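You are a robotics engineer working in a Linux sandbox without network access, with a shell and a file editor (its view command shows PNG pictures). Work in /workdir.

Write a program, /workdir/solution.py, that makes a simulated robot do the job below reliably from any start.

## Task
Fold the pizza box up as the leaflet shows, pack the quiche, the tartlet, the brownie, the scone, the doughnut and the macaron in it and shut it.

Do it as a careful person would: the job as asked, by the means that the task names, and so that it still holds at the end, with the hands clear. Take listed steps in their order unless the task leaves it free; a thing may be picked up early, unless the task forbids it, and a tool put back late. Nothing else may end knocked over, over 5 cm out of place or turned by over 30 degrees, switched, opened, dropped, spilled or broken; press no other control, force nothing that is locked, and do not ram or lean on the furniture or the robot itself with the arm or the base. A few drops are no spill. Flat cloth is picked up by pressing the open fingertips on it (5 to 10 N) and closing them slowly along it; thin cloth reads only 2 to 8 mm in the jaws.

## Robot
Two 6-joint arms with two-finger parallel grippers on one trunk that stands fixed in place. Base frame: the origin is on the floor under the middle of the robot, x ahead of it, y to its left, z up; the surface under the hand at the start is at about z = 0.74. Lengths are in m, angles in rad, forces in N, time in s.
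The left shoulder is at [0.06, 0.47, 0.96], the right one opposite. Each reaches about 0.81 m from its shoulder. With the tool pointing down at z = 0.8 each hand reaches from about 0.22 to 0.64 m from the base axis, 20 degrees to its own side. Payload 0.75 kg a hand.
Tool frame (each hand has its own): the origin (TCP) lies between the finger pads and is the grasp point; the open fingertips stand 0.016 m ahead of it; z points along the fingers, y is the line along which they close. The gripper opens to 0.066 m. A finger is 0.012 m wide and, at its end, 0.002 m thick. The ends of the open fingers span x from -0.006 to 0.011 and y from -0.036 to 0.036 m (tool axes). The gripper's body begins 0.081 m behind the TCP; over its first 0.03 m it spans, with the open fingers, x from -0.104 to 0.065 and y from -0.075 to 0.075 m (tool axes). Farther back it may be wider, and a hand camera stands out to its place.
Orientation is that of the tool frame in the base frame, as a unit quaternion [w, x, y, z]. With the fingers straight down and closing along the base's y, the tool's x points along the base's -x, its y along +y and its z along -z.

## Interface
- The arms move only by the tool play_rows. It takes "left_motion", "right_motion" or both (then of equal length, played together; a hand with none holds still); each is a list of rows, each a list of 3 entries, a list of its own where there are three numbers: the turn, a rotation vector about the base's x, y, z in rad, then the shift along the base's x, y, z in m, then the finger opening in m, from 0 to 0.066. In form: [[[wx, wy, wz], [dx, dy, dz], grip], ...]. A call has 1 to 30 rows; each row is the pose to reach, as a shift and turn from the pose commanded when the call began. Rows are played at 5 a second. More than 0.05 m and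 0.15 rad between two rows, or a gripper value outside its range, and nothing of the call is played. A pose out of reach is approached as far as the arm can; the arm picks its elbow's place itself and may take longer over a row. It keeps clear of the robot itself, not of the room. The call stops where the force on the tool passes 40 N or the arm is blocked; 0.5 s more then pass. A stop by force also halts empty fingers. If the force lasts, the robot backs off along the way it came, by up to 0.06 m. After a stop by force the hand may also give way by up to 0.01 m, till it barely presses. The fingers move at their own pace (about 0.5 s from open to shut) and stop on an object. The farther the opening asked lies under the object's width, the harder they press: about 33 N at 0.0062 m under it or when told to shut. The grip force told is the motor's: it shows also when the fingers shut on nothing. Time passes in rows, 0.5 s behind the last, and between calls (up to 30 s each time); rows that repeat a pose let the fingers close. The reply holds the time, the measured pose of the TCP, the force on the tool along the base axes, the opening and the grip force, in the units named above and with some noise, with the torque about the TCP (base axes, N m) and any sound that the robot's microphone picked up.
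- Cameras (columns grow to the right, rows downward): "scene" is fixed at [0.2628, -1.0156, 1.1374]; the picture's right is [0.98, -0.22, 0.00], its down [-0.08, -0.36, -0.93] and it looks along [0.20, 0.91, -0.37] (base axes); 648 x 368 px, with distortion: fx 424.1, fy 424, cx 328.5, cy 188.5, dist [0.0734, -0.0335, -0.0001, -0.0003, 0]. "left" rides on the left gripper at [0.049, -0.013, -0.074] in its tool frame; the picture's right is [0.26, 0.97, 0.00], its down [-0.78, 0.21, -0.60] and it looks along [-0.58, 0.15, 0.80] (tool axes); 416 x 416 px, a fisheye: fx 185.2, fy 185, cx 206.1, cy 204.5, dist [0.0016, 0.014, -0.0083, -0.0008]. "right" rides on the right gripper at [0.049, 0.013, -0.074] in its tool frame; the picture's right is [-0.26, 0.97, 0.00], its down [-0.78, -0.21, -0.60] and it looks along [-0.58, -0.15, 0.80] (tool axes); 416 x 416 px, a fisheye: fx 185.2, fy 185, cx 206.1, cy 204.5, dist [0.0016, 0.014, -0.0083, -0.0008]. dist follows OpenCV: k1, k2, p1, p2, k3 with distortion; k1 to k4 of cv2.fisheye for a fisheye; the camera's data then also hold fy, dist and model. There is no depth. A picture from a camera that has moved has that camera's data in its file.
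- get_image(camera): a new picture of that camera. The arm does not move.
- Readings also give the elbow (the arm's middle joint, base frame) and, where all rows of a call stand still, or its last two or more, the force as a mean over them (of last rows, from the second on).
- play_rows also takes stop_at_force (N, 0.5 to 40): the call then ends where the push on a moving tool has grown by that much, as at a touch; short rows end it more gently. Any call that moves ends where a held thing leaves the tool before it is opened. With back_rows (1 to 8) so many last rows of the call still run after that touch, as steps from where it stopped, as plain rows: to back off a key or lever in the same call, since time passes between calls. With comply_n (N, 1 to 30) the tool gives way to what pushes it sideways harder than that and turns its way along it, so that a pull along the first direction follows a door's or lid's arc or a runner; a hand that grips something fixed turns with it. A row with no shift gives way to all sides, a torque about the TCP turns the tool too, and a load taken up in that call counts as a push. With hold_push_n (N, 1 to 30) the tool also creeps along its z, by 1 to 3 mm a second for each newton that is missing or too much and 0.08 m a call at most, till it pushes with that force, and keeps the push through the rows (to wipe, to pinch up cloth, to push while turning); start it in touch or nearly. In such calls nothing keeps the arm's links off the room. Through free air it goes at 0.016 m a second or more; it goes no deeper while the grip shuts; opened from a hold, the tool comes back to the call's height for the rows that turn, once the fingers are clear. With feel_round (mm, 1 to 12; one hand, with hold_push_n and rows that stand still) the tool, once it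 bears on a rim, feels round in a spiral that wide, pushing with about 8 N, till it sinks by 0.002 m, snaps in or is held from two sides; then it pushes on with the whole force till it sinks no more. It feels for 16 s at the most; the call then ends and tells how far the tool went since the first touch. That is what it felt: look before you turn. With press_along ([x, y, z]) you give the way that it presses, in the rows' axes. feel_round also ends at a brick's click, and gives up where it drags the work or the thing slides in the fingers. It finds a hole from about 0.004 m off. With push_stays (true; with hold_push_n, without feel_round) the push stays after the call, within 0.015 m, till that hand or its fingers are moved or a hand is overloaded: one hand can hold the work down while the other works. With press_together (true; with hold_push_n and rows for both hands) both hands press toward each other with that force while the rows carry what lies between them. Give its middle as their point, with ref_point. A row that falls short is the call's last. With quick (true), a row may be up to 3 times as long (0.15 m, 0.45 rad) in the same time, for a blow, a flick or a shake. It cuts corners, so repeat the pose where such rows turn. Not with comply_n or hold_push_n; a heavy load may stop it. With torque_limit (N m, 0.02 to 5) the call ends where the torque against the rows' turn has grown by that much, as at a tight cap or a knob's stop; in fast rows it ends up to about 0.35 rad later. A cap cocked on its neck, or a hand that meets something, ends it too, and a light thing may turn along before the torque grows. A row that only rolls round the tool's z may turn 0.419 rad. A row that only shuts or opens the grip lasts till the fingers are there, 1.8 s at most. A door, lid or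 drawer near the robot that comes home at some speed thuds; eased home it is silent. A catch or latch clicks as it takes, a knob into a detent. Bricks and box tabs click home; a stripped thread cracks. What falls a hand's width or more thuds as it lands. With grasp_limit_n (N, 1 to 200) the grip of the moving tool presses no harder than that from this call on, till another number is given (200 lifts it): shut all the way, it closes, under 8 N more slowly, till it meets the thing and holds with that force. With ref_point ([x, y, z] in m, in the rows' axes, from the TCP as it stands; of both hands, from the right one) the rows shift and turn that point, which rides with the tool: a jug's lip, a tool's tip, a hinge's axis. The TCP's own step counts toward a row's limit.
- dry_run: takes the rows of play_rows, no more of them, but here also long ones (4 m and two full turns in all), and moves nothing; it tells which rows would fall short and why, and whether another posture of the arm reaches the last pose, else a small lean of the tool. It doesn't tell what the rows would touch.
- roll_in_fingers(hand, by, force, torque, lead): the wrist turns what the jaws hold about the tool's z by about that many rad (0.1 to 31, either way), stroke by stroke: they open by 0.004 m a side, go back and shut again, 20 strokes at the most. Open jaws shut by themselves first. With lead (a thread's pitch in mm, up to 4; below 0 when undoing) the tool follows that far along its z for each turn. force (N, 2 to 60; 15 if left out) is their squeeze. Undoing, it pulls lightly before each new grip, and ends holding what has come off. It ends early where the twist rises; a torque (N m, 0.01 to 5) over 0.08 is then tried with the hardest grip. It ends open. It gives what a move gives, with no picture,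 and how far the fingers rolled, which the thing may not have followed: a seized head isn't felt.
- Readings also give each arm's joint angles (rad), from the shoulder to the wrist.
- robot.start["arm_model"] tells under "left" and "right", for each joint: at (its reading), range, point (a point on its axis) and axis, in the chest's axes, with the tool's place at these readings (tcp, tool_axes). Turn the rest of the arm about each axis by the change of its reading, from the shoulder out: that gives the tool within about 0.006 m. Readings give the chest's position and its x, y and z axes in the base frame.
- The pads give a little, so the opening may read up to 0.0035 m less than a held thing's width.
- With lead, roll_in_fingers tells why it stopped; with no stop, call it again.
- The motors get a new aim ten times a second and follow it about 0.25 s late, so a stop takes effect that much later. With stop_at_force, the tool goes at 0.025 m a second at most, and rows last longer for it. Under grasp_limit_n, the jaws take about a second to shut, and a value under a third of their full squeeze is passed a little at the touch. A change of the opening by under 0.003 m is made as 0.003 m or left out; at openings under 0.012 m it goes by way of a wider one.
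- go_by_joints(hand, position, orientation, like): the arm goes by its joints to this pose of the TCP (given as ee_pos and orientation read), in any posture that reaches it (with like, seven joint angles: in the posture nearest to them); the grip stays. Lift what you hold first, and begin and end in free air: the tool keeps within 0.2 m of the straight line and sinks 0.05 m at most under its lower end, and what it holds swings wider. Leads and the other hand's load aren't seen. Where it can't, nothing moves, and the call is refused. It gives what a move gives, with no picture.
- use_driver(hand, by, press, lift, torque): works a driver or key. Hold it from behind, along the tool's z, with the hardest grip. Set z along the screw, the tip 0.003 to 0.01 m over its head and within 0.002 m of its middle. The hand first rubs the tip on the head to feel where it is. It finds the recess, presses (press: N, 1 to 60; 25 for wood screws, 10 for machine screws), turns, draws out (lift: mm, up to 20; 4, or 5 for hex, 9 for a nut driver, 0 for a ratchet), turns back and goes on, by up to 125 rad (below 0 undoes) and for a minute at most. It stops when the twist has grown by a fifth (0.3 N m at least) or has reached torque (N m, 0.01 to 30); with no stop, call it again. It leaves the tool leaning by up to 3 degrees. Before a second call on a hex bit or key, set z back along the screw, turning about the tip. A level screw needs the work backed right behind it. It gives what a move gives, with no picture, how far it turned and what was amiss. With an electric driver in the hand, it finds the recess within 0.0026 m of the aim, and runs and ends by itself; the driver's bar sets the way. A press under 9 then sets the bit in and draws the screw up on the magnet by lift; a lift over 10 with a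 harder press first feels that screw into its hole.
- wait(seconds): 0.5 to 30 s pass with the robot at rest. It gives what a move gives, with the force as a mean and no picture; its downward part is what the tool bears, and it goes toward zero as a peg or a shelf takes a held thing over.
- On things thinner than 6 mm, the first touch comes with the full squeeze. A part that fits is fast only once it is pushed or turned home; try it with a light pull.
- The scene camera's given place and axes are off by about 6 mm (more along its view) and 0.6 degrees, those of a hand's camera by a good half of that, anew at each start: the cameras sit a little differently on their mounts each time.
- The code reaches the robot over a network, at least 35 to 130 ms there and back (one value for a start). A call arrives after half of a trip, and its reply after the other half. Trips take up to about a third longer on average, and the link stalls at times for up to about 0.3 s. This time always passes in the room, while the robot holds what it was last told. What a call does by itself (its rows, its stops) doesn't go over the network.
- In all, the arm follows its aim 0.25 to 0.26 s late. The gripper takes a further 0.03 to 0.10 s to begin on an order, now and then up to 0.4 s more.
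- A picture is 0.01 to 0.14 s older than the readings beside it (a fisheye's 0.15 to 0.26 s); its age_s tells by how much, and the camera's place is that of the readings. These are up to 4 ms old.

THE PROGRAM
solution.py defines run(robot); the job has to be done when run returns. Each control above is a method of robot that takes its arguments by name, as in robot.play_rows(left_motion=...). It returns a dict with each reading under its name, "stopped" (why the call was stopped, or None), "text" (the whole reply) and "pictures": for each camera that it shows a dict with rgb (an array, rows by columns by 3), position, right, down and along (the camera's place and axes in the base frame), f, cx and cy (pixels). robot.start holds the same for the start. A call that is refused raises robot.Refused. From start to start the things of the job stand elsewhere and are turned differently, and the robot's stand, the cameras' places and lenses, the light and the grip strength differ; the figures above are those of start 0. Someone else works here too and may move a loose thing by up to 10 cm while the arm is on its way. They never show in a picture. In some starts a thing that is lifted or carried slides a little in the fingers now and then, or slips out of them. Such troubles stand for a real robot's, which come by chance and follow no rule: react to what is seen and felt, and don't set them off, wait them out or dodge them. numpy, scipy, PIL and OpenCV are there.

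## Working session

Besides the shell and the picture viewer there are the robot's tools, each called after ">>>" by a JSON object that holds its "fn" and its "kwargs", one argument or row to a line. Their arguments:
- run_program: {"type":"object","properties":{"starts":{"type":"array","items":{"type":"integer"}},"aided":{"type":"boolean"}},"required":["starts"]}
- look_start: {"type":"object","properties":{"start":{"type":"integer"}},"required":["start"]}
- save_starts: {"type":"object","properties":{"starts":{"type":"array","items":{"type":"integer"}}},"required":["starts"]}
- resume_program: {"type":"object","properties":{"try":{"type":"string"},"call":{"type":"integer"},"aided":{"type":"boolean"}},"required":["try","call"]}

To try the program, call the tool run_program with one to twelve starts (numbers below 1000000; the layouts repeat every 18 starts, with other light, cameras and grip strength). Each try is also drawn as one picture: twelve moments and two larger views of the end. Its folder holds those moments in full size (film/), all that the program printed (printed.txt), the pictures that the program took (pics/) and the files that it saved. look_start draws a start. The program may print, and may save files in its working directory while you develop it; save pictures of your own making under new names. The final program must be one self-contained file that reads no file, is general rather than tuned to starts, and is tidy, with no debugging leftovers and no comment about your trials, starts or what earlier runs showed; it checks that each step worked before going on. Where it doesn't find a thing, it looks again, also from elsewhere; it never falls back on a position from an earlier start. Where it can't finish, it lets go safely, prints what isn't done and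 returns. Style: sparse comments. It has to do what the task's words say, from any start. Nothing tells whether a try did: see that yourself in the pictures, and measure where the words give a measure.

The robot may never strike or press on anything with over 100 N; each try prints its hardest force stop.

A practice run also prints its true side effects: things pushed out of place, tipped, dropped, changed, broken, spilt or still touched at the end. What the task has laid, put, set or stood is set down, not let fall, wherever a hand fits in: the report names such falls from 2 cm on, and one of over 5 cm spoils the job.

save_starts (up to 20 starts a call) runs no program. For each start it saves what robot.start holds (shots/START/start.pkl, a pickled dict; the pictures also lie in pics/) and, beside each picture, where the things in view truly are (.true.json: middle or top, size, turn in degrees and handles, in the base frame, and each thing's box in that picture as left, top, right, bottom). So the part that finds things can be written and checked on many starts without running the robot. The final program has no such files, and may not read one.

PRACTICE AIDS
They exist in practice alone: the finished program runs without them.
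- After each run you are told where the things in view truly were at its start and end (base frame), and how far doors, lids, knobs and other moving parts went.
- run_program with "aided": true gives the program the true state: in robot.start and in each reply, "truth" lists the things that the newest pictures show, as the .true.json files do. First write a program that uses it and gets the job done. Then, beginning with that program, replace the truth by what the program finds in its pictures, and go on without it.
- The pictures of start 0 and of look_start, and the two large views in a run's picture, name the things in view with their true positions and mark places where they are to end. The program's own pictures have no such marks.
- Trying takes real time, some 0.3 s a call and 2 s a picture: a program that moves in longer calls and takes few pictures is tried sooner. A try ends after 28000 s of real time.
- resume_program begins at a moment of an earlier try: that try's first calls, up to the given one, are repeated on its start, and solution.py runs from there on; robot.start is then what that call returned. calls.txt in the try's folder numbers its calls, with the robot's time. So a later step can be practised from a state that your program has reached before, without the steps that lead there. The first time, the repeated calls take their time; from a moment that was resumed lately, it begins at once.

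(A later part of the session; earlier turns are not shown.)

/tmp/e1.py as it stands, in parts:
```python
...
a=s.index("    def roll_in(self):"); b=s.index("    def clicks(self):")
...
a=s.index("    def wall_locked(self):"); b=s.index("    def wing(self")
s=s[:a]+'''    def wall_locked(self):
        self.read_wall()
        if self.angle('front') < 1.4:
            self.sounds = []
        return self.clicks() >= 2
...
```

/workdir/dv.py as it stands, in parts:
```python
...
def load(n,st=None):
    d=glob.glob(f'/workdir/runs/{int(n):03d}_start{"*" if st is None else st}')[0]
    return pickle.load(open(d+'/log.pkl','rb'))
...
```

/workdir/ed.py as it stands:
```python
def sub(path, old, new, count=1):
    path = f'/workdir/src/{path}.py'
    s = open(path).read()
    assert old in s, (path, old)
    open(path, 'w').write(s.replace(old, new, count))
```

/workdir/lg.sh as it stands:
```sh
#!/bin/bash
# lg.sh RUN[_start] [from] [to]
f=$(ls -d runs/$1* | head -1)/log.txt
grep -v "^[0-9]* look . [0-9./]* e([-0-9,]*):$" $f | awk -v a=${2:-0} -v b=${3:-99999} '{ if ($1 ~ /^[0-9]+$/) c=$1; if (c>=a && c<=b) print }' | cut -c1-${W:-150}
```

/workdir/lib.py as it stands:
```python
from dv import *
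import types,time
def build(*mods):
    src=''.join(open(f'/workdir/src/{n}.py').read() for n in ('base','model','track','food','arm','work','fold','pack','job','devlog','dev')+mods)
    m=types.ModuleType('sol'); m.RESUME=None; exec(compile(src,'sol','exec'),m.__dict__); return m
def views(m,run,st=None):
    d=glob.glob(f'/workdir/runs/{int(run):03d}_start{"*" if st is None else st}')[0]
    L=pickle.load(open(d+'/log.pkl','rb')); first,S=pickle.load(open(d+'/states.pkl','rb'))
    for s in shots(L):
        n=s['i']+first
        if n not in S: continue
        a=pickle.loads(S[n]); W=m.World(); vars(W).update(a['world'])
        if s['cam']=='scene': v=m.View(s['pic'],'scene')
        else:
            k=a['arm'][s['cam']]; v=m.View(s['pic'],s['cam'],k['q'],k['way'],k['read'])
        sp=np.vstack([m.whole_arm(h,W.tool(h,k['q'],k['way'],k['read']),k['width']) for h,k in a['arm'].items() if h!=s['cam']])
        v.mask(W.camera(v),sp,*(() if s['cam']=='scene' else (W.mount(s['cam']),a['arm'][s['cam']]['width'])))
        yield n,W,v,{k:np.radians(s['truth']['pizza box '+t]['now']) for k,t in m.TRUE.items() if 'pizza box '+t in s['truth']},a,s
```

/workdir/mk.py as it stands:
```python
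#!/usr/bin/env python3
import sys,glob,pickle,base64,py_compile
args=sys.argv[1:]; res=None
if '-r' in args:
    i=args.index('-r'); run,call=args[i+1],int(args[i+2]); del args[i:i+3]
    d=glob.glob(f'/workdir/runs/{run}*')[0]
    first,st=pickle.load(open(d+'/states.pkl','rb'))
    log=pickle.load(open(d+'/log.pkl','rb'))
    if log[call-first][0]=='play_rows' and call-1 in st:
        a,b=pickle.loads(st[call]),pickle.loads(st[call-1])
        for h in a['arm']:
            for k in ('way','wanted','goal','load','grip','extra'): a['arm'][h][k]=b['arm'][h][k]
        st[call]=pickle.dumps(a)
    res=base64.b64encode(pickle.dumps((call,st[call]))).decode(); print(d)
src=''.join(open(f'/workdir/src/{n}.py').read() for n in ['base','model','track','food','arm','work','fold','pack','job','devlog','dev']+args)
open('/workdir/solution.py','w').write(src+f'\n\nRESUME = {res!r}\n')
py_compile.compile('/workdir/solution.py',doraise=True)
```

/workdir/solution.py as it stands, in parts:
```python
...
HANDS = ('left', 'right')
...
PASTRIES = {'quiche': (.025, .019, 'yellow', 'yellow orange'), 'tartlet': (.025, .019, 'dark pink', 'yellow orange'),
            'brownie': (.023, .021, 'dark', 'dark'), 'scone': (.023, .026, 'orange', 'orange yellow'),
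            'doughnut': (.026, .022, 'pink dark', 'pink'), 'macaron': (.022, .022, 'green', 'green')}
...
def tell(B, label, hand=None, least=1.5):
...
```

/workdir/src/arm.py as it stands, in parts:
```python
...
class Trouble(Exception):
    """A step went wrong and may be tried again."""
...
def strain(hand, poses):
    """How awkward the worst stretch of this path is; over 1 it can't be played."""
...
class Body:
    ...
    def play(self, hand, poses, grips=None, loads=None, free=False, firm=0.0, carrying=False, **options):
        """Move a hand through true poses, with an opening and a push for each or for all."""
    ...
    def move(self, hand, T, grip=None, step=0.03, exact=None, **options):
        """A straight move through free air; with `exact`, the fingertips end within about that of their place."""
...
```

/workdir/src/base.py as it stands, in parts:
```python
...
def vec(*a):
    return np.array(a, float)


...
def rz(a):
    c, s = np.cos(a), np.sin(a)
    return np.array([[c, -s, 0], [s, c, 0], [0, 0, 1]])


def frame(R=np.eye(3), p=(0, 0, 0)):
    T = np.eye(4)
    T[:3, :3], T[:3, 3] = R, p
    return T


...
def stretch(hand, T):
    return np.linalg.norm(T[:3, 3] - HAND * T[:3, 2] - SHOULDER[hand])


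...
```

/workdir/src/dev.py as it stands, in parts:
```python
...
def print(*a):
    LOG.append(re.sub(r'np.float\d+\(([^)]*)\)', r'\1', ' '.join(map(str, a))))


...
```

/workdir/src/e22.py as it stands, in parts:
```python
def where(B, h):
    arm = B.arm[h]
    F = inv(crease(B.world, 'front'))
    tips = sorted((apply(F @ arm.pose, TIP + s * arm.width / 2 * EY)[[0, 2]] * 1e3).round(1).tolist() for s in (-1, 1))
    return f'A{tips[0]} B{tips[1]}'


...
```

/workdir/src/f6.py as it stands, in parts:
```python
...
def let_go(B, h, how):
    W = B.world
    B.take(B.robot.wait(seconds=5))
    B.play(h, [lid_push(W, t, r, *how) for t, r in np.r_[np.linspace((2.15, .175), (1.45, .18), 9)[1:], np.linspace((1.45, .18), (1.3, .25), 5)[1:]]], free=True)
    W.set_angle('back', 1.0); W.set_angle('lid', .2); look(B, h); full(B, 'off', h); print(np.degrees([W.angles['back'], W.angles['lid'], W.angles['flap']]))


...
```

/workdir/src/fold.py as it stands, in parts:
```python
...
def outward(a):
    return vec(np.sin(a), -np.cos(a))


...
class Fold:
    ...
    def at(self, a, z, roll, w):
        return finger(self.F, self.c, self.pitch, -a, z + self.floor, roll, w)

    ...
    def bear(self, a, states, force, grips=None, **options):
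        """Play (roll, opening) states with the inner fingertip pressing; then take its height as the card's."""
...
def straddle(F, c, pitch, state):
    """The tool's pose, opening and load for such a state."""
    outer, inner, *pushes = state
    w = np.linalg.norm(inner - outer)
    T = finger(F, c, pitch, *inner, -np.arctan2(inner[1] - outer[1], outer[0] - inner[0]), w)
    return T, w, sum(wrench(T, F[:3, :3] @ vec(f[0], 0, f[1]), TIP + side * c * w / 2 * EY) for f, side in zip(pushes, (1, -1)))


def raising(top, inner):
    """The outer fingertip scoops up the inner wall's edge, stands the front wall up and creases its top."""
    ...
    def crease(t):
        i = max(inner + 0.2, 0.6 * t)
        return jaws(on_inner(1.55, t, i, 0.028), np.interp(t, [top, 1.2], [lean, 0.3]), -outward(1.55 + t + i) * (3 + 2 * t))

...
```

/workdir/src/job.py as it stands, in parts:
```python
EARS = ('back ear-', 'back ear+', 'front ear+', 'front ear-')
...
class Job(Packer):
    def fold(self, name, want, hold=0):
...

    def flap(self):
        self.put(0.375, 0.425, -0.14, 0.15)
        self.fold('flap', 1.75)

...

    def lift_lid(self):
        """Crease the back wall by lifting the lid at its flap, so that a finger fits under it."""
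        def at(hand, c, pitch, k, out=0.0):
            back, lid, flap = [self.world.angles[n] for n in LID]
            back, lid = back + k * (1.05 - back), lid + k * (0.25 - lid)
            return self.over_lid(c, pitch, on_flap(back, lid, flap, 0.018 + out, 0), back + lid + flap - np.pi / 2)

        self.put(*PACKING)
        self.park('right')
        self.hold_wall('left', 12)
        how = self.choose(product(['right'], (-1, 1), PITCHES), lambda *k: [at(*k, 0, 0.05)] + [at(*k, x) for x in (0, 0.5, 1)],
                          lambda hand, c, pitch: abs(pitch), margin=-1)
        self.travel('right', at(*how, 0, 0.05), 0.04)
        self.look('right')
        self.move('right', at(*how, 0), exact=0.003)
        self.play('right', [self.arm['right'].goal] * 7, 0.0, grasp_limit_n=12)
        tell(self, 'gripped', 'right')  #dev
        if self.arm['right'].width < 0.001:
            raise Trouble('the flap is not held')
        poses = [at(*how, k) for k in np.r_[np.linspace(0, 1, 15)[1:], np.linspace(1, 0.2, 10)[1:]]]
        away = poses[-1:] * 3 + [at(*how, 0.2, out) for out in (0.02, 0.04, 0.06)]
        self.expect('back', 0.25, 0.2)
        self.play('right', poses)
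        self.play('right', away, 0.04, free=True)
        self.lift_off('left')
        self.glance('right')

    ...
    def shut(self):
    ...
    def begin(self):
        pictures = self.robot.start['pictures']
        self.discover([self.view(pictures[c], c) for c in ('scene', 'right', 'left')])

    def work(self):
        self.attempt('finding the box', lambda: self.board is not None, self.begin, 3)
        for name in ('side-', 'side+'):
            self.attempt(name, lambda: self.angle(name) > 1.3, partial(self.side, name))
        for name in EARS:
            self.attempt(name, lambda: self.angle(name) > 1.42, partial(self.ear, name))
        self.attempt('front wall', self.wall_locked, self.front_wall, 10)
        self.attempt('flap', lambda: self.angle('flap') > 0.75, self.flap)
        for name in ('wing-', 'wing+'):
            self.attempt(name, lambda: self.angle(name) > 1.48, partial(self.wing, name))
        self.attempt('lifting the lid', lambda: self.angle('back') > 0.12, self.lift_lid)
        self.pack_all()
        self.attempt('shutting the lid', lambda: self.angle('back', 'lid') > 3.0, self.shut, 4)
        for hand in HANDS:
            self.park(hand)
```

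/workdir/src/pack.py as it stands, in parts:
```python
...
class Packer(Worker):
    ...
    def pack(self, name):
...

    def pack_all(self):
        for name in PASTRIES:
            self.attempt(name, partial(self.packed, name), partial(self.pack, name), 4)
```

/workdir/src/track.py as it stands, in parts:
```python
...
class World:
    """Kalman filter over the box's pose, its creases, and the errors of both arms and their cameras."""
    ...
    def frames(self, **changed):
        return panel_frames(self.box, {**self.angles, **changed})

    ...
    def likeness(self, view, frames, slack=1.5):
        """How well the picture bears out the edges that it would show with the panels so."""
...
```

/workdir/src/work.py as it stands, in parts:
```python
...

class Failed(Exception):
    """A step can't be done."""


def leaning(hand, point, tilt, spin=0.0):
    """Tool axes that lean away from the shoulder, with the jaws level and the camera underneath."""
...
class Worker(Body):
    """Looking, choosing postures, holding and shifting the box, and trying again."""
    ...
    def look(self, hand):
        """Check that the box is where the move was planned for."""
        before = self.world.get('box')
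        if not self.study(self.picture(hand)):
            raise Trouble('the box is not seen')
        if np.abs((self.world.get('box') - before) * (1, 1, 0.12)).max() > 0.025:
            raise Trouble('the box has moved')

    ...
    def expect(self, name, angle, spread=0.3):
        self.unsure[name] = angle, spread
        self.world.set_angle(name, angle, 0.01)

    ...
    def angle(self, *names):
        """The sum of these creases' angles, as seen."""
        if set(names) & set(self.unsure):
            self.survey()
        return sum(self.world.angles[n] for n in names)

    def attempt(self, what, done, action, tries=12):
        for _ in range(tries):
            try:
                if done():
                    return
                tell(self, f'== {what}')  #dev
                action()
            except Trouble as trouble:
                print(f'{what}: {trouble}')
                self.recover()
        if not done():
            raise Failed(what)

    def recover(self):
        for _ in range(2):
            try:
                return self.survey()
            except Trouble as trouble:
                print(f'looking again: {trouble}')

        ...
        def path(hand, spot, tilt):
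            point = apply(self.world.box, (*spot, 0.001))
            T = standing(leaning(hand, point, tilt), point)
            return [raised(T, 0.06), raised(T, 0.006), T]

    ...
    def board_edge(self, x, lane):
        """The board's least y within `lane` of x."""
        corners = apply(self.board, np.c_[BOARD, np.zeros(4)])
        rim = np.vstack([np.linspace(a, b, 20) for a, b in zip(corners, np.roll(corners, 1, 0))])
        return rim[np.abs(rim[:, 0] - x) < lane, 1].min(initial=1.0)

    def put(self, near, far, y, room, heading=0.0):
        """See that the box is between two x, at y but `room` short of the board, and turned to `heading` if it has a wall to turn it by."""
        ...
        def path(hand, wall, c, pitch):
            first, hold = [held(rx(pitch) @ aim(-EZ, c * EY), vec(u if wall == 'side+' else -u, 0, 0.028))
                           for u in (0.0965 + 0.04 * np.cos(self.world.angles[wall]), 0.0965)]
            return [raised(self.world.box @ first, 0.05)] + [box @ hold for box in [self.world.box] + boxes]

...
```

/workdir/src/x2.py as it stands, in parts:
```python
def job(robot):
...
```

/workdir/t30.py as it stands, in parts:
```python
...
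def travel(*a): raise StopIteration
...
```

```bash
cd /workdir && cat > p1.py <<'E'
import sys; sys.path.insert(0,'/workdir')
from ed import sub
sub('track','''        scores = {}

        def rate(angles):
            key = tuple(np.round(angles, 3))
            if key not in scores:
                scores[key] = self.likeness(view, self.frames(**dict(zip(names, angles)))) - 0.5 * (((angles - mean) / spread)**2).sum()
            return scores[key]

        best = mean
        for way in ways * min(2, len(names)):
            trials = [best + way * k * 0.06 for k in range(-30, 31)]
            best = max((a for a in trials if (a > -0.05).all() and (np.abs(a - mean) <= 3 * spread).all() and (a - mean < 0.35).all()), key=rate, default=best)
''','''        scores, ears = {}, np.isin(names, EARS)
        low, high = np.where(ears, -0.9, np.maximum(-0.05, mean - 3 * spread)), mean + np.minimum(3 * spread, 0.35)

        def rate(angles):
            key = tuple(np.round(angles, 3))
            if key not in scores:
                odds = np.minimum(0.5 * ((angles - mean) / spread)**2, np.where(ears, 3, np.inf))
                scores[key] = self.likeness(view, self.frames(**dict(zip(names, angles)))) - odds.sum()
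            return scores[key]

        best = mean
        for way in ways * min(2, len(names)):
            trials = [best + way * k * 0.06 for k in range(-42, 31)]
            best = max((a for a in trials if ((low <= a) & (a <= high)).all()), key=rate, default=best)
''')
sub('job',"EARS = ('back ear-', 'back ear+', 'front ear+', 'front ear-')\nLID = ('back', 'lid', 'flap')\n\n\n","")
sub('model',"WALL = ('front', 'top', 'inner')\n","EARS = ('back ear-', 'back ear+', 'front ear+', 'front ear-')\nWALL = ('front', 'top', 'inner')\nLID = ('back', 'lid', 'flap')\n")
sub('job','''            return [at(*k, -0.3, 0.045)[0]] + [at(*k, angle)[0] for angle in (-0.3, 1.5, 3)]

''','''            return [at(*k, first, 0.045)[0]] + [at(*k, angle)[0] for angle in (first, 1.5, 3)]

        first = min(0, self.world.angles[name]) - 0.3
''')
sub('job','''        self.travel(hand, *at(*how, -0.3, 0.045))
        self.look(hand)
        self.move(hand, *at(*how, -0.3), exact=0.003)
        self.expect(name, 1.57)
        for angles in np.split(np.linspace(-0.2, 3, 24), 3):''','''        self.travel(hand, *at(*how, first, 0.045))
        self.look(hand)
        self.move(hand, *at(*how, first), exact=0.003)
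        self.expect(name, 1.57)
        for angles in np.split(np.linspace(first + 0.1, 3, 24), 3):''')
sub('fold','''        self.creases = ['top', 'inner'] if name == 'top' else [name]
''','''        self.creases = ['top', 'inner'] if name == 'top' else [name]
        # A side that is nipped flat bends its ears outward.
        self.narrowest = 0.016 if 'side' in name else 0.0
''')
sub('fold','''        self.job.play(self.hand, poses, widths if grips is None else grips, loads, **options)''','''        self.job.play(self.hand, poses, widths if grips is None else np.maximum(grips, self.narrowest), loads, **options)''')
sub('work','''            y1 = min(y, self.board_edge(x, 0.16 + 0.1 * abs(turn)) - room - 0.04 * abs(turn))''','''            y1 = min(y, self.board_edge(x, (0.115 if len(walls) == 2 else 0.16) + 0.1 * abs(turn)) - room - 0.04 * abs(turn))''')
E
python3 p1.py; cat > t33.py <<'E'
from lib import *
import json
m=build()
for k in range(18):
    t={a['name']:a for f in glob.glob(f'shots/{k}/pics/*.true.json') for a in (lambda j: j if isinstance(j,list) else j['things'])(json.load(open(f)))}
    if 'pastry board' not in t: print(k,'none'); continue
    b=t['pastry board']; T=m.frame(m.rz(np.radians(b['yaw'])),b['centre'])
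    class F: board=T
    print(k,np.round(b['centre'][:2],2),round(b['yaw']),*['%.3f'%m.Worker.board_edge(F,x,l) for x,l in ((.39,.16),(.39,.115),(.375,.115),(.36,.115),(.345,.115))])
E
python3 t33.py
```

```text
0 [0.63 0.23] -24 0.125 0.145 1.000 1.000 1.000
1 [0.46 0.22] -12 0.077 0.079 0.082 0.084 0.088
2 [0.53 0.13] -126 0.027 0.058 0.073 0.081 0.089
3 [0.47 0.18] 76 0.084 0.096 0.099 0.103 0.106
4 [0.51 0.22] 101 0.117 0.117 0.117 0.117 0.117
5 [0.49 0.22] -122 0.098 0.126 0.133 0.140 0.154
6 [0.57 0.18] 4 0.055 0.055 0.173 1.000 1.000
7 [0.53 0.29] 154 0.146 0.165 0.172 0.179 0.187
8 none
9 none
10 none
11 [0.55 0.24] -131 0.144 0.178 0.196 0.204 0.221
12 [0.47 0.21] -34 0.062 0.062 0.062 0.062 0.066
13 [0.48 0.21] -91 0.128 0.129 0.129 0.129 0.130
14 [0.45 0.14] 98 0.042 0.042 0.042 0.042 0.042
15 [0.44 0.2 ] 143 0.056 0.056 0.056 0.056 0.056
16 [0.57 0.22] 32 0.109 0.176 0.198 0.232 0.254
17 none
```

```bash
cd /workdir && cat > p1.py <<'E'
import sys; sys.path.insert(0,'/workdir')
from ed import sub
sub('fold','widths if grips is None else np.maximum(grips, self.narrowest), loads','widths if grips is None else grips, loads')
sub('fold','grips = [min(x - nip, max(arm.grip, arm.width - 0.002)) for _, x in states]','grips = [max(self.narrowest, min(x - nip, max(arm.grip, arm.width - 0.002))) for _, x in states]')
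sub('fold','self.bear(a, states[-1:] * 4, press, states[-1][1] - 0.008)','self.bear(a, states[-1:] * 4, press, max(self.narrowest, states[-1][1] - 0.008))')
E
python3 p1.py; cat > t36.py <<'E'
from lib import *
m=build()
W=m.World()
states=m.raising(.1,.15)
def best():
    r=[]
    for c in (-1,1):
        for p in np.arange(-.6,.61,.1):
            P=[m.straddle(W.crease('front',0),c,p,st)[0] for st in states[::2]]
            r.append((m.strain('left',P),c,p,max(m.stretch('left',T) for T in P)))
    return min(r)
for yaw in (0,.15,.3):
    for x in (.355,.375,.39):
        out=[]
        for y in (-.21,-.19,-.17):
            W.x[W.at['box']]=(x,y,yaw); out.append('%.2f(c%d p%.1f s%.3f)'%best())
        print(yaw,x,*out)
E
python3 t36.py
```

```text
0 0.355 1.59(c-1 p-0.3 s0.625) 1.11(c1 p-0.6 s0.595) 0.75(c-1 p-0.6 s0.575)
0 0.375 1.62(c-1 p-0.4 s0.627) 1.31(c-1 p-0.6 s0.600) 0.85(c-1 p-0.6 s0.581)
0 0.39 1.65(c1 p-0.5 s0.629) 1.56(c1 p-0.3 s0.624) 0.94(c-1 p-0.6 s0.586)
0.15 0.355 1.63(c-1 p-0.4 s0.628) 1.53(c1 p-0.1 s0.622) 0.99(c-1 p-0.5 s0.589)
0.15 0.375 1.72(c1 p-0.6 s0.633) 1.55(c-1 p-0.2 s0.623) 1.10(c1 p-0.5 s0.596)
0.15 0.39 1.80(c1 p-0.6 s0.638) 1.58(c-1 p-0.3 s0.625) 1.28(c-1 p-0.5 s0.601)
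0.3 0.355 1.78(c-1 p-0.2 s0.637) 1.52(c-1 p-0.0 s0.621) 1.16(c1 p-0.3 s0.600)
0.3 0.375 1.90(c1 p-0.3 s0.644) 1.59(c1 p-0.3 s0.625) 1.52(c-1 p-0.0 s0.612)
0.3 0.39 1.99(c-1 p-0.3 s0.650) 1.68(c-1 p-0.3 s0.631) 1.52(c-1 p-0.0 s0.619)
```

```bash
cd /workdir && sed -i 's/for yaw in (0,.15,.3)/for yaw in (-.15,-.3)/; s/for x in (.355,.375,.39)/for x in (.34,.355,.375)/' t36.py && python3 t36.py; W=200 ./lg.sh 072_start7 285 340 | grep -E "chose|== " | head
```

```text
-0.15 0.34 1.20(c-1 p-0.6 s0.597) 0.80(c-1 p-0.6 s0.578) 0.48(c-1 p-0.6 s0.559)
-0.15 0.355 1.37(c-1 p-0.6 s0.601) 0.88(c-1 p-0.6 s0.583) 0.56(c-1 p-0.6 s0.564)
-0.15 0.375 1.60(c1 p-0.4 s0.625) 1.00(c-1 p-0.6 s0.589) 0.68(c-1 p-0.6 s0.571)
-0.3 0.34 0.98(c-1 p-0.6 s0.589) 0.78(c1 p-0.6 s0.572) 0.68(c-1 p-0.4 s0.571)
-0.3 0.355 1.10(c-1 p-0.6 s0.594) 0.79(c1 p-0.6 s0.578) 0.70(c1 p-0.5 s0.569)
-0.3 0.375 1.34(c-1 p-0.6 s0.601) 0.87(c-1 p-0.6 s0.582) 0.74(c-1 p-0.5 s0.574)
318 == front wall:
  chose right 1 0.0 -0.02 cost 0.73 strain 0.69
```

```bash
cd /workdir && cat > p1.py <<'E'
import sys; sys.path.insert(0,'/workdir')
from ed import sub
sub('job','self.put(0.385, 0.4, -0.17, 0.245)','self.put(0.345, 0.365, -0.165, 0.23, -0.15)')
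sub('work','self.unsure, self.board, self.food = {}, None, {}','self.unsure, self.board, self.food, self.slack = {}, None, {}, 1.0')
sub('work','''    def attempt(self, what, done, action, tries=12):
''','''    def attempt(self, what, done, action, tries=12):
        self.slack = 1.0
''')
sub('work','''            raise Trouble('out of reach')''','''            self.slack *= 0.5
            raise Trouble('out of reach')''')
sub('work','''            if near - 0.007 < x0 < far + 0.007 and -0.015 < y0 - y1 < 0.02 and abs(yaw - turn) < 0.1:''',
'''            if (np.abs([x0 - x, y0 - y1 - 0.002, yaw - turn]) < self.slack * vec(0.012, 0.017, 0.1)).all():''')
sub('devlog',"    vars(B).setdefault('fixtures', [])\n","    vars(B).setdefault('fixtures', [])\n    vars(B).setdefault('slack', 1.0)\n")
E
python3 p1.py; cat > src/run.py <<'E'


def run(robot):
    job = Job(robot)
    try:
        job.work()
    except Failed as failure:
        job.let_go()
        print('Not done:', failure)
E
cat src/base.py | head -30; cat sm.sh lg.sh
```

```text
import re
from contextlib import suppress
from functools import partial
from itertools import product

import numpy as np
import cv2
from scipy.spatial.transform import Rotation as Rot

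HANDS = ('left', 'right')
SIGN = {'left': -1.0, 'right': 1.0}
SHOULDER = {'left': np.array([0.06, 0.47, 0.96]), 'right': np.array([0.06, -0.47, 0.96])}
UPPER, BEND, FORE, HAND = 0.3059, np.arctan2(0.06, 0.3), 0.3, 0.1997
Q_LOW = np.array([-3.05, -1.81, 0.04, -3.05, -1.83, -3.05])
Q_HIGH = np.array([3.05, 1.22, 3.10, 3.05, 2.19, 3.05])
EX, EY, EZ = np.eye(3)


def vec(*a):
    return np.array(a, float)


def unit(v):
    v = np.asarray(v, float)
    return v / np.linalg.norm(v)


def rotv(w):
    return Rot.from_rotvec(w).as_matrix()

#!/bin/bash
# summary of steps
for d in runs/$1*; do echo "## $d"; awk '/ == /{n=$0; sub(/^[0-9]+ == /,"",n); sub(/:.*/,"",n); if(n!=l){if(l!="")printf "%s x%d @%d; ",l,c,f; l=n;c=0;f=$1} c++} END{printf "%s x%d @%d\n",l,c,f}' $d/log.txt; grep -v '^[0-9 ]' $d/log.txt | grep -v '^travel\|^refused' | cut -c1-110 | sort | uniq -c | head -${2:-12}; grep -c '^  stop' $d/log.txt; done
#!/bin/bash
# lg.sh RUN[_start] [from] [to]
f=$(ls -d runs/$1* | head -1)/log.txt
grep -v "^[0-9]* look . [0-9./]* e([-0-9,]*):$" $f | awk -v a=${2:-0} -v b=${3:-99999} '{ if ($1 ~ /^[0-9]+$/) c=$1; if (c>=a && c<=b) print }' | cut -c1-${W:-150}
```

```bash
cd /workdir && cat > p1.py <<'E'
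import sys,re; sys.path.insert(0,'/workdir')
from ed import sub
sub('work','''class Failed(Exception):
    """A step can't be done."""


''','')
s=open('src/work.py').read()
a=s.index('    def attempt('); b=s.index('    def recover(')
s=s[:a]+'''    def attempt(self, what, done, action, tries):
        self.slack = 1.0
        for k in range(tries + 1):
            try:
                if done():
                    return True
                if k < tries:
                    tell(self, f'== {what}')  #dev
                    action()
            except (Trouble, self.robot.Refused) as trouble:
                print(f'{what}: {trouble}')
                self.recover()
        return False

'''+s[b:]
s=s.replace('''            except Trouble as trouble:
                print(f'looking again''','''            except (Trouble, self.robot.Refused) as trouble:
                print(f'looking again''')
open('src/work.py','w').write(s)
s=open('src/pack.py').read()
s=s[:s.index('\n    def pack_all')]
open('src/pack.py','w').write(s)
s=open('src/job.py').read()
s=s[:s.index('    def work(self)')]+'''    def steps(self):
        """Each step's name, its test, its action and the tries that it is given."""
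        def crease(name, least, action):
            return f'folding the {name}', lambda: self.angle(name) > least, partial(action, name), 12

        return [('finding the box', lambda: self.board is not None, self.begin, 3),
                *[crease(name, 1.3, self.side) for name in ('side-', 'side+')],
                *[crease(name, 1.42, self.ear) for name in EARS],
                ('locking the front wall', self.wall_locked, self.front_wall, 10),
                crease('flap', 0.75, self.flap),
                *[crease(name, 1.48, self.wing) for name in ('wing-', 'wing+')],
                crease('back', 0.12, self.lift_lid),
                *[(f'packing the {name}', partial(self.packed, name), partial(self.pack, name), 5) for name in PASTRIES],
                ('shutting the lid', lambda: self.angle('back', 'lid') > 3.0, self.shut, 4)]

    def work(self):
        """Go through the steps till one can't be done; tells which are left."""
        left = list(dropwhile(lambda step: self.attempt(*step), self.steps()))
        for action, hand in product((self.clear, self.park), HANDS):
            with suppress(Trouble, self.robot.Refused):
                action(hand)
        return [what for what, *_ in left]
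'''
s=s.replace('''    def flap(self):
        self.put(0.375, 0.425, -0.14, 0.15)
        self.fold('flap', 1.75)''','''    def flap(self, name):
        self.put(0.375, 0.425, -0.14, 0.15)
        self.fold(name, 1.75)''')
s=s.replace("    def lift_lid(self):","    def lift_lid(self, name):").replace("self.expect('back', 0.25, 0.2)","self.expect(name, 0.25, 0.2)")
open('src/job.py','w').write(s)
sub('base','from itertools import product','from itertools import dropwhile, product')
E
python3 p1.py; cat > src/run.py <<'E'


def run(robot):
    left = Job(robot).work()
    print('Not done: ' + ', '.join(left) if left else 'The box is folded, packed and shut.')
E
cat > src/main.py <<'E'


def job(robot):
    B = begin(robot, Job)
    print('LEFT', B.work()[:1])
E
sed -i 's/sub(\/^\[0-9\]+ == \/,"",n);/sub(\/^[0-9]+ == ([a-z]+ing the )?\/,"",n);/' sm.sh
cat > fin.py <<'E'
#!/usr/bin/env python3
import py_compile,re
src=''.join(open(f'/workdir/src/{n}.py').read() for n in ['base','model','track','food','arm','work','fold','pack','job','run'])
src=''.join(l for l in src.splitlines(True) if not l.rstrip().endswith('#dev'))
open('/workdir/solution.py','w').write(src)
py_compile.compile('/workdir/solution.py',doraise=True)
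print(len(src.splitlines()),'lines')
E
chmod +x fin.py; ./fin.py; python3 -m pyflakes solution.py 2>&1 | head; ./mk.py main
```

```text
2022 lines
python3.13: No module named pyflakes
```

>>> {"fn": "run_program", "kwargs": {
  "starts": [0,2,14,5],
  "aided": true
}}

```text
start 0: the program ran to its end; ended at 1122 s after 760 calls; force stops 0; side effects: tartbox on the floor; picture: runs/077_start0/film.png
truly, at the start (base frame, m): pizza box middle [0.435, -0.171, 0.741], turned 179.0 degrees; quiche middle [0.557, 0.168, 0.759], turned -24.0 degrees; pizza box inside top [0.435, -0.173, 0.743], turned 179.0 degrees; tartlet middle [0.632, 0.135, 0.759], turned -24.0 degrees; brownie middle [0.59, 0.243, 0.76], turned -24.0 degrees; scone middle [0.665, 0.21, 0.763], turned -24.0 degrees; doughnut middle [0.622, 0.318, 0.761], turned -24.0 degrees; macaron middle [0.697, 0.286, 0.761], turned -24.0 degrees; pizza box right front ear middle [0.316, -0.042, 0.741], turned to -0.0 degrees (shut 90.0, open 0.0); pizza box right side middle [0.313, -0.169, 0.741], turned to 0.0 degrees (shut 90.0, open 0.0); pizza box front wall middle [0.437, -0.045, 0.741], turned to -0.0 degrees (shut 90.0, open 0.0); pizza box wall top middle [0.438, -0.016, 0.741], turned to -0.0 degrees (shut 90.0, open 0.0); pizza box inner wall middle [0.438, 0.012, 0.741], turned to 0.0 degrees (shut 90.0, open 0.0); pastry board middle [0.627, 0.227, 0.745], turned -24.0 degrees; pizza box right back ear middle [0.311, -0.295, 0.741], turned to 0.0 degrees (shut 90.0, open 0.0); pizza box left front ear middle [0.559, -0.046, 0.741], turned to -0.0 degrees (shut 90.0, open 0.0)
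truly, at the end (base frame, m): quiche middle [0.557, 0.168, 0.759], turned -24.0 degrees; pizza box inside top [0.231, 0.375, 0.003], turned -156.0 degrees; tartlet middle [0.632, 0.135, 0.759], turned -24.0 degrees; brownie middle [0.59, 0.243, 0.76], turned -24.0 degrees; scone middle [0.665, 0.21, 0.763], turned -24.0 degrees; doughnut middle [0.622, 0.318, 0.761], turned -24.0 degrees; macaron middle [0.697, 0.286, 0.761], turned -24.0 degrees; pastry board middle [0.627, 0.227, 0.745], turned -24.0 degrees
truly, parts that move: pizza box right front ear turns from 90 (shut) to 0 (open) degrees: -0 at the start, -3 to 172 on the way, 89.5 at the end; pizza box right side turns from 90 (shut) to 0 (open) degrees: 0 at the start, 0 to 136 on the way, 86.9 at the end; pizza box front wall turns from 90 (shut) to 0 (open) degrees: -0 at the start, -0.2 to 96 on the way, 57.4 at the end; pizza box wall top turns from 90 (shut) to 0 (open) degrees: -0 at the start, -0.2 to 61.3 on the way, 33.3 at the end; pizza box inner wall turns from 90 (shut) to 0 (open) degrees: 0 at the start, 0 to 123.1 on the way, 108.1 at the end; pizza box right back ear turns from 90 (shut) to 0 (open) degrees: 0 at the start, -3 to 172 on the way, 88.1 at the end; pizza box left front ear turns from 90 (shut) to 0 (open) degrees: -0 at the start, -0.4 to 172 on the way, 88.6 at the end; pizza box back wall turns from 90 (shut) to 0 (open) degrees: -0 at the start, -0.8 to 1.4 on the way, 1 at the end
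760 calls, cpu 222
locking the front wall: the front wall is not made out
looking again: the box is not found
looking again: the box is not found
LEFT ['locking the front wall']

start 2: the program ran to its end; ended at 1257 s after 778 calls; force stops 1, the hardest at 40 N; side effects: none; picture: runs/077_start2/film.png
truly, at the start (base frame, m): pizza box middle [0.435, -0.269, 0.741], turned 176.0 degrees; quiche middle [0.49, 0.216, 0.759], turned -126.0 degrees; pizza box inside top [0.434, -0.27, 0.743], turned 176.0 degrees; tartlet middle [0.442, 0.15, 0.759], turned -126.0 degrees; brownie middle [0.557, 0.168, 0.76], turned -126.0 degrees; scone middle [0.509, 0.101, 0.763], turned -126.0 degrees; doughnut middle [0.623, 0.119, 0.761], turned -126.0 degrees; macaron middle [0.575, 0.053, 0.761], turned -126.0 degrees; pizza box right front ear middle [0.322, -0.133, 0.741], turned to -0.0 degrees (shut 90.0, open 0.0); pizza box front wall middle [0.443, -0.142, 0.741], turned to -0.0 degrees (shut 90.0, open 0.0); pizza box wall top middle [0.445, -0.114, 0.741], turned to -0.0 degrees (shut 90.0, open 0.0); pastry board middle [0.533, 0.134, 0.745], turned -126.0 degrees; pizza box inner wall middle [0.447, -0.086, 0.741], turned to 0.0 degrees (shut 90.0, open 0.0); pizza box right side middle [0.313, -0.26, 0.741], turned to 0.0 degrees (shut 90.0, open 0.0); pizza box left front ear middle [0.564, -0.15, 0.741], turned to -0.0 degrees (shut 90.0, open 0.0); pizza box right back ear middle [0.305, -0.386, 0.741], turned to 0.0 degrees (shut 90.0, open 0.0)
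truly, at the end (base frame, m): pizza box middle [0.382, -0.161, 0.741], turned 180.0 degrees; quiche middle [0.49, 0.216, 0.759], turned -126.0 degrees; pizza box inside top [0.382, -0.163, 0.743], turned 180.0 degrees; tartlet middle [0.442, 0.15, 0.759], turned -126.0 degrees; brownie middle [0.557, 0.168, 0.76], turned -126.0 degrees; scone middle [0.509, 0.101, 0.763], turned -126.0 degrees; doughnut middle [0.623, 0.119, 0.761], turned -126.0 degrees; macaron middle [0.575, 0.053, 0.761], turned -126.0 degrees; pizza box right back ear middle [0.307, -0.259, 0.772], turned to 89.4 degrees (shut 90.0, open 0.0); pizza box right lid wing middle [0.269, -0.412, 0.742], turned to 0.1 degrees (shut 90.0, open 0.0); pizza box back wall middle [0.381, -0.288, 0.742], turned to 0.1 degrees (shut 90.0, open 0.0); pizza box lid middle [0.38, -0.409, 0.742], turned to -0.2 degrees (shut 90.0, open 0.0); pizza box right side middle [0.28, -0.16, 0.766], turned to 76.5 degrees (shut 90.0, open 0.0); pizza box left back ear middle [0.455, -0.26, 0.771], turned to 88.9 degrees (shut 90.0, open 0.0); pizza box lid flap middle [0.379, -0.526, 0.742], turned to 0.0 degrees (shut 90.0, open 0.0); pizza box left lid wing middle [0.492, -0.413, 0.742], turned to 0.1 degrees (shut 90.0, open 0.0)
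truly, parts that move: pizza box right front ear turns from 90 (shut) to 0 (open) degrees: -0 at the start, -0 to 172 on the way, 88.4 at the end; pizza box front wall turns from 90 (shut) to 0 (open) degrees: -0 at the start, -0.3 to 94.4 on the way, 52.7 at the end; pizza box wall top turns from 90 (shut) to 0 (open) degrees: -0 at the start, -0.2 to 24.2 on the way, 10 at the end; pizza box inner wall turns from 90 (shut) to 0 (open) degrees: 0 at the start, 0 to 107.7 on the way, 59.6 at the end; pizza box right side turns from 90 (shut) to 0 (open) degrees: 0 at the start, 0 to 128.7 on the way, 76.5 at the end; pizza box left front ear turns from 90 (shut) to 0 (open) degrees: -0 at the start, -4.8 to 172 on the way, 90.5 at the end; pizza box right back ear turns from 90 (shut) to 0 (open) degrees: 0 at the start, 0 to 172 on the way, 89.4 at the end; pizza box back wall turns from 90 (shut) to 0 (open) degrees: -0 at the start, -0.5 to 0.6 on the way, 0.1 at the end
778 calls, cpu 152
  wall (178, 52.0, 39.0, 29.0) (137, 92.0, 80.0, 100.0)
locking the front wall: the card does not give way
  wall (183, 53.0, 36.0, 32.0) (138, 53.0, 3.0, 2.0)
LEFT ['locking the front wall']

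start 14: the program ran to its end; ended at 876 s after 550 calls; force stops 0; side effects: none; picture: runs/077_start14/film.png
truly, at the start (base frame, m): pizza box middle [0.448, -0.256, 0.741], turned 166.0 degrees; quiche middle [0.541, 0.11, 0.759], turned 98.0 degrees; pizza box inside top [0.448, -0.258, 0.743], turned 166.0 degrees; tartlet middle [0.529, 0.192, 0.759], turned 98.0 degrees; brownie middle [0.459, 0.099, 0.76], turned 98.0 degrees; scone middle [0.448, 0.18, 0.763], turned 98.0 degrees; doughnut middle [0.378, 0.087, 0.761], turned 98.0 degrees; macaron middle [0.367, 0.168, 0.761], turned 98.0 degrees; pizza box right front ear middle [0.36, -0.103, 0.741], turned to -0.0 degrees (shut 90.0, open 0.0); pastry board middle [0.454, 0.139, 0.745], turned 98.0 degrees; pizza box right side middle [0.33, -0.227, 0.741], turned to 0.0 degrees (shut 90.0, open 0.0); pizza box front wall middle [0.478, -0.133, 0.741], turned to -0.0 degrees (shut 90.0, open 0.0); pizza box wall top middle [0.485, -0.106, 0.741], turned to -0.0 degrees (shut 90.0, open 0.0); pizza box inner wall middle [0.492, -0.078, 0.741], turned to 0.0 degrees (shut 90.0, open 0.0); pizza box right back ear middle [0.3, -0.35, 0.741], turned to 0.0 degrees (shut 90.0, open 0.0); pizza box left front ear middle [0.596, -0.161, 0.741], turned to -0.0 degrees (shut 90.0, open 0.0)
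truly, at the end (base frame, m): pizza box middle [0.387, -0.183, 0.741], turned 179.0 degrees; quiche middle [0.541, 0.11, 0.759], turned 98.0 degrees; tartlet middle [0.529, 0.192, 0.759], turned 98.0 degrees; brownie middle [0.459, 0.099, 0.76], turned 98.0 degrees; scone middle [0.448, 0.18, 0.763], turned 98.0 degrees; doughnut middle [0.378, 0.087, 0.761], turned 98.0 degrees; macaron middle [0.367, 0.168, 0.761], turned 98.0 degrees; pizza box right back ear middle [0.312, -0.282, 0.771], turned to 86.6 degrees (shut 90.0, open 0.0); pizza box right side middle [0.286, -0.182, 0.766], turned to 80.1 degrees (shut 90.0, open 0.0); pizza box right lid wing middle [0.272, -0.433, 0.742], turned to 0.3 degrees (shut 90.0, open 0.0); pizza box back wall middle [0.385, -0.31, 0.741], turned to -0.0 degrees (shut 90.0, open 0.0); pizza box left back ear middle [0.461, -0.283, 0.772], turned to 87.8 degrees (shut 90.0, open 0.0); pizza box lid middle [0.384, -0.431, 0.741], turned to -0.0 degrees (shut 90.0, open 0.0); pizza box right front ear middle [0.316, -0.082, 0.771], turned to 87.2 degrees (shut 90.0, open 0.0); pizza box left side middle [0.489, -0.184, 0.766], turned to 76.7 degrees (shut 90.0, open 0.0); pizza box left lid wing middle [0.495, -0.436, 0.742], turned to 0.1 degrees (shut 90.0, open 0.0)
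truly, parts that move: pizza box right front ear turns from 90 (shut) to 0 (open) degrees: -0 at the start, -1.1 to 171.6 on the way, 87.2 at the end; pizza box right side turns from 90 (shut) to 0 (open) degrees: 0 at the start, 0 to 134.7 on the way, 80.1 at the end; pizza box front wall turns from 90 (shut) to 0 (open) degrees: -0 at the start, -0.2 to 97 on the way, 52.2 at the end; pizza box wall top turns from 90 (shut) to 0 (open) degrees: -0 at the start, -0.3 to 57.9 on the way, 29.6 at the end; pizza box inner wall turns from 90 (shut) to 0 (open) degrees: 0 at the start, 0 to 18.6 on the way, 5.8 at the end; pizza box right back ear turns from 90 (shut) to 0 (open) degrees: 0 at the start, -1.1 to 169.6 on the way, 86.6 at the end; pizza box left front ear turns from 90 (shut) to 0 (open) degrees: -0 at the start, -4.1 to 172 on the way, 88.4 at the end; pizza box back wall turns from 90 (shut) to 0 (open) degrees: -0 at the start, -0.1 to 0.4 on the way, -0 at the end
550 calls, cpu 134
  wall (174, 54.0, 20.0, 11.0) (128, 49.0, 65.0, 50.0)
locking the front wall: row 2 (row 2: the arm would meet the robot's body; short by 0.013 m and 0.0 rad)
  wall (173, 54.0, 20.0, 11.0) (129, 49.0, 65.0, 50.0)
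LEFT ['locking the front wall']

start 5: the program ran to its end; ended at 1005 s after 648 calls; force stops 1, the hardest at 40 N; side effects: none; picture: runs/077_start5/film.png
truly, at the start (base frame, m): pizza box middle [0.439, -0.247, 0.741], turned -169.0 degrees; quiche middle [0.44, 0.303, 0.759], turned -122.0 degrees; pizza box inside top [0.44, -0.249, 0.743], turned -169.0 degrees; tartlet middle [0.397, 0.233, 0.759], turned -122.0 degrees; brownie middle [0.51, 0.26, 0.76], turned -122.0 degrees; scone middle [0.467, 0.19, 0.763], turned -122.0 degrees; doughnut middle [0.58, 0.217, 0.761], turned -122.0 degrees; macaron middle [0.537, 0.147, 0.761], turned -122.0 degrees; pizza box right front ear middle [0.295, -0.146, 0.741], turned to -0.0 degrees (shut 90.0, open 0.0); pizza box wall top middle [0.409, -0.095, 0.741], turned to -0.0 degrees (shut 90.0, open 0.0); pizza box inner wall middle [0.404, -0.067, 0.741], turned to 0.0 degrees (shut 90.0, open 0.0); pizza box front wall middle [0.415, -0.123, 0.741], turned to -0.0 degrees (shut 90.0, open 0.0); pastry board middle [0.489, 0.225, 0.745], turned -122.0 degrees; pizza box right side middle [0.32, -0.271, 0.741], turned to 0.0 degrees (shut 90.0, open 0.0); pizza box left front ear middle [0.534, -0.098, 0.741], turned to -0.0 degrees (shut 90.0, open 0.0); pizza box left side middle [0.559, -0.223, 0.741], turned to 0.0 degrees (shut 90.0, open 0.0)
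truly, at the end (base frame, m): pizza box middle [0.381, -0.137, 0.741], turned -179.0 degrees; quiche middle [0.44, 0.303, 0.759], turned -122.0 degrees; pizza box inside top [0.381, -0.139, 0.743], turned -179.0 degrees; tartlet middle [0.397, 0.233, 0.759], turned -122.0 degrees; brownie middle [0.51, 0.26, 0.76], turned -122.0 degrees; scone middle [0.467, 0.19, 0.763], turned -122.0 degrees; doughnut middle [0.58, 0.217, 0.761], turned -122.0 degrees; macaron middle [0.537, 0.147, 0.761], turned -122.0 degrees; pizza box right back ear middle [0.309, -0.237, 0.77], turned to 87.4 degrees (shut 90.0, open 0.0); pizza box right lid wing middle [0.272, -0.39, 0.742], turned to 0.2 degrees (shut 90.0, open 0.0); pizza box back wall middle [0.382, -0.264, 0.742], turned to 0.1 degrees (shut 90.0, open 0.0); pizza box lid middle [0.383, -0.385, 0.742], turned to -0.1 degrees (shut 90.0, open 0.0); pizza box right side middle [0.281, -0.138, 0.766], turned to 81.4 degrees (shut 90.0, open 0.0); pizza box left back ear middle [0.457, -0.236, 0.772], turned to 87.0 degrees (shut 90.0, open 0.0); pizza box lid flap middle [0.384, -0.502, 0.742], turned to 0.2 degrees (shut 90.0, open 0.0); pizza box left lid wing middle [0.495, -0.388, 0.742], turned to 0.4 degrees (shut 90.0, open 0.0)
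truly, parts that move: pizza box right front ear turns from 90 (shut) to 0 (open) degrees: -0 at the start, -5.5 to 172 on the way, 87.5 at the end; pizza box wall top turns from 90 (shut) to 0 (open) degrees: -0 at the start, -0.3 to 64 on the way, 25.9 at the end; pizza box inner wall turns from 90 (shut) to 0 (open) degrees: 0 at the start, 0 to 124.5 on the way, 72.7 at the end; pizza box front wall turns from 90 (shut) to 0 (open) degrees: -0 at the start, -0.2 to 92.6 on the way, 52.6 at the end; pizza box right side turns from 90 (shut) to 0 (open) degrees: 0 at the start, 0 to 137.3 on the way, 81.4 at the end; pizza box left front ear turns from 90 (shut) to 0 (open) degrees: -0 at the start, -0.1 to 172 on the way, 88.7 at the end; pizza box left side turns from 90 (shut) to 0 (open) degrees: 0 at the start, 0 to 133.2 on the way, 77.3 at the end; pizza box back wall turns from 90 (shut) to 0 (open) degrees: -0 at the start, -0.4 to 2 on the way, 0.1 at the end
648 calls, cpu 136
  stop left in row 3 (left hand): the held thing left the tool; 
locking the front wall: the card does not give way
  wall (178, 50.0, 49.0, 49.0) (161, 47.0, 56.0, 33.0)
LEFT ['locking the front wall']
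```

```bash
cd /workdir; ./sm.sh 077
```

```text
## runs/077_start0
box x1 @0; side- x4 @0; side+ x4 @78; back ear- x1 @149; back ear+ x1 @174; front ear+ x1 @196; front ear- x1 @221; front wall x4 @247
      1 LEFT ['locking the front wall']
      1 locking the front wall: row 1 (row 1: joint 2 at its end (1 is at the shoulder); short by 0.005 m and 0.017 ra
      7 locking the front wall: the front wall is not made out
     14 looking again: the box is not found
10
## runs/077_start14
box x1 @0; side- x3 @0; side+ x4 @81; back ear- x1 @147; back ear+ x1 @174; front ear+ x1 @195; front ear- x1 @220; front wall x10 @244
      1 LEFT ['locking the front wall']
      2 locking the front wall: row 2 (row 2: the arm would meet the robot's body; short by 0.011 m and 0.017 rad)
      1 locking the front wall: row 2 (row 2: the arm would meet the robot's body; short by 0.012 m and 0.0 rad)
      1 locking the front wall: row 2 (row 2: the arm would meet the robot's body; short by 0.012 m and 0.017 rad)
      2 locking the front wall: row 2 (row 2: the arm would meet the robot's body; short by 0.013 m and 0.0 rad)
      1 locking the front wall: row 2 (row 2: the arm would meet the robot's body; short by 0.014 m and 0.017 rad)
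      1 locking the front wall: row 2 (row 2: the arm would meet the robot's body; short by 0.015 m and 0.0 rad)
5
## runs/077_start2
box x1 @0; side- x11 @0; side+ x5 @187; back ear- x1 @280; back ear+ x1 @299; front ear+ x1 @326; front ear- x1 @349; front wall x10 @374
      1 LEFT ['locking the front wall']
      1 folding the side-: stopped in row 1 (right hand): the force on the tool passed its limit at 40 N (the readings
      1 locking the front wall: row 3 (row 3: joint 2 at its end (1 is at the shoulder); short by 0.01 m and 0.105 rad
      7 locking the front wall: the card does not give way
5
## runs/077_start5
box x1 @0; side- x5 @0; side+ x4 @77; back ear- x1 @153; back ear+ x1 @177; front ear+ x1 @197; front ear- x1 @229; front wall x9 @260
      1 LEFT ['locking the front wall']
      1 folding the front ear-: row 15 (row 15: the arm would meet the other arm; short by 0.004 m and 0.0 rad)
      1 locking the front wall: stopped in row 3 (left hand): the force on the tool passed its limit at 40 N (the read
      5 locking the front wall: the card does not give way
      1 locking the front wall: the front wall is not made out
11
```

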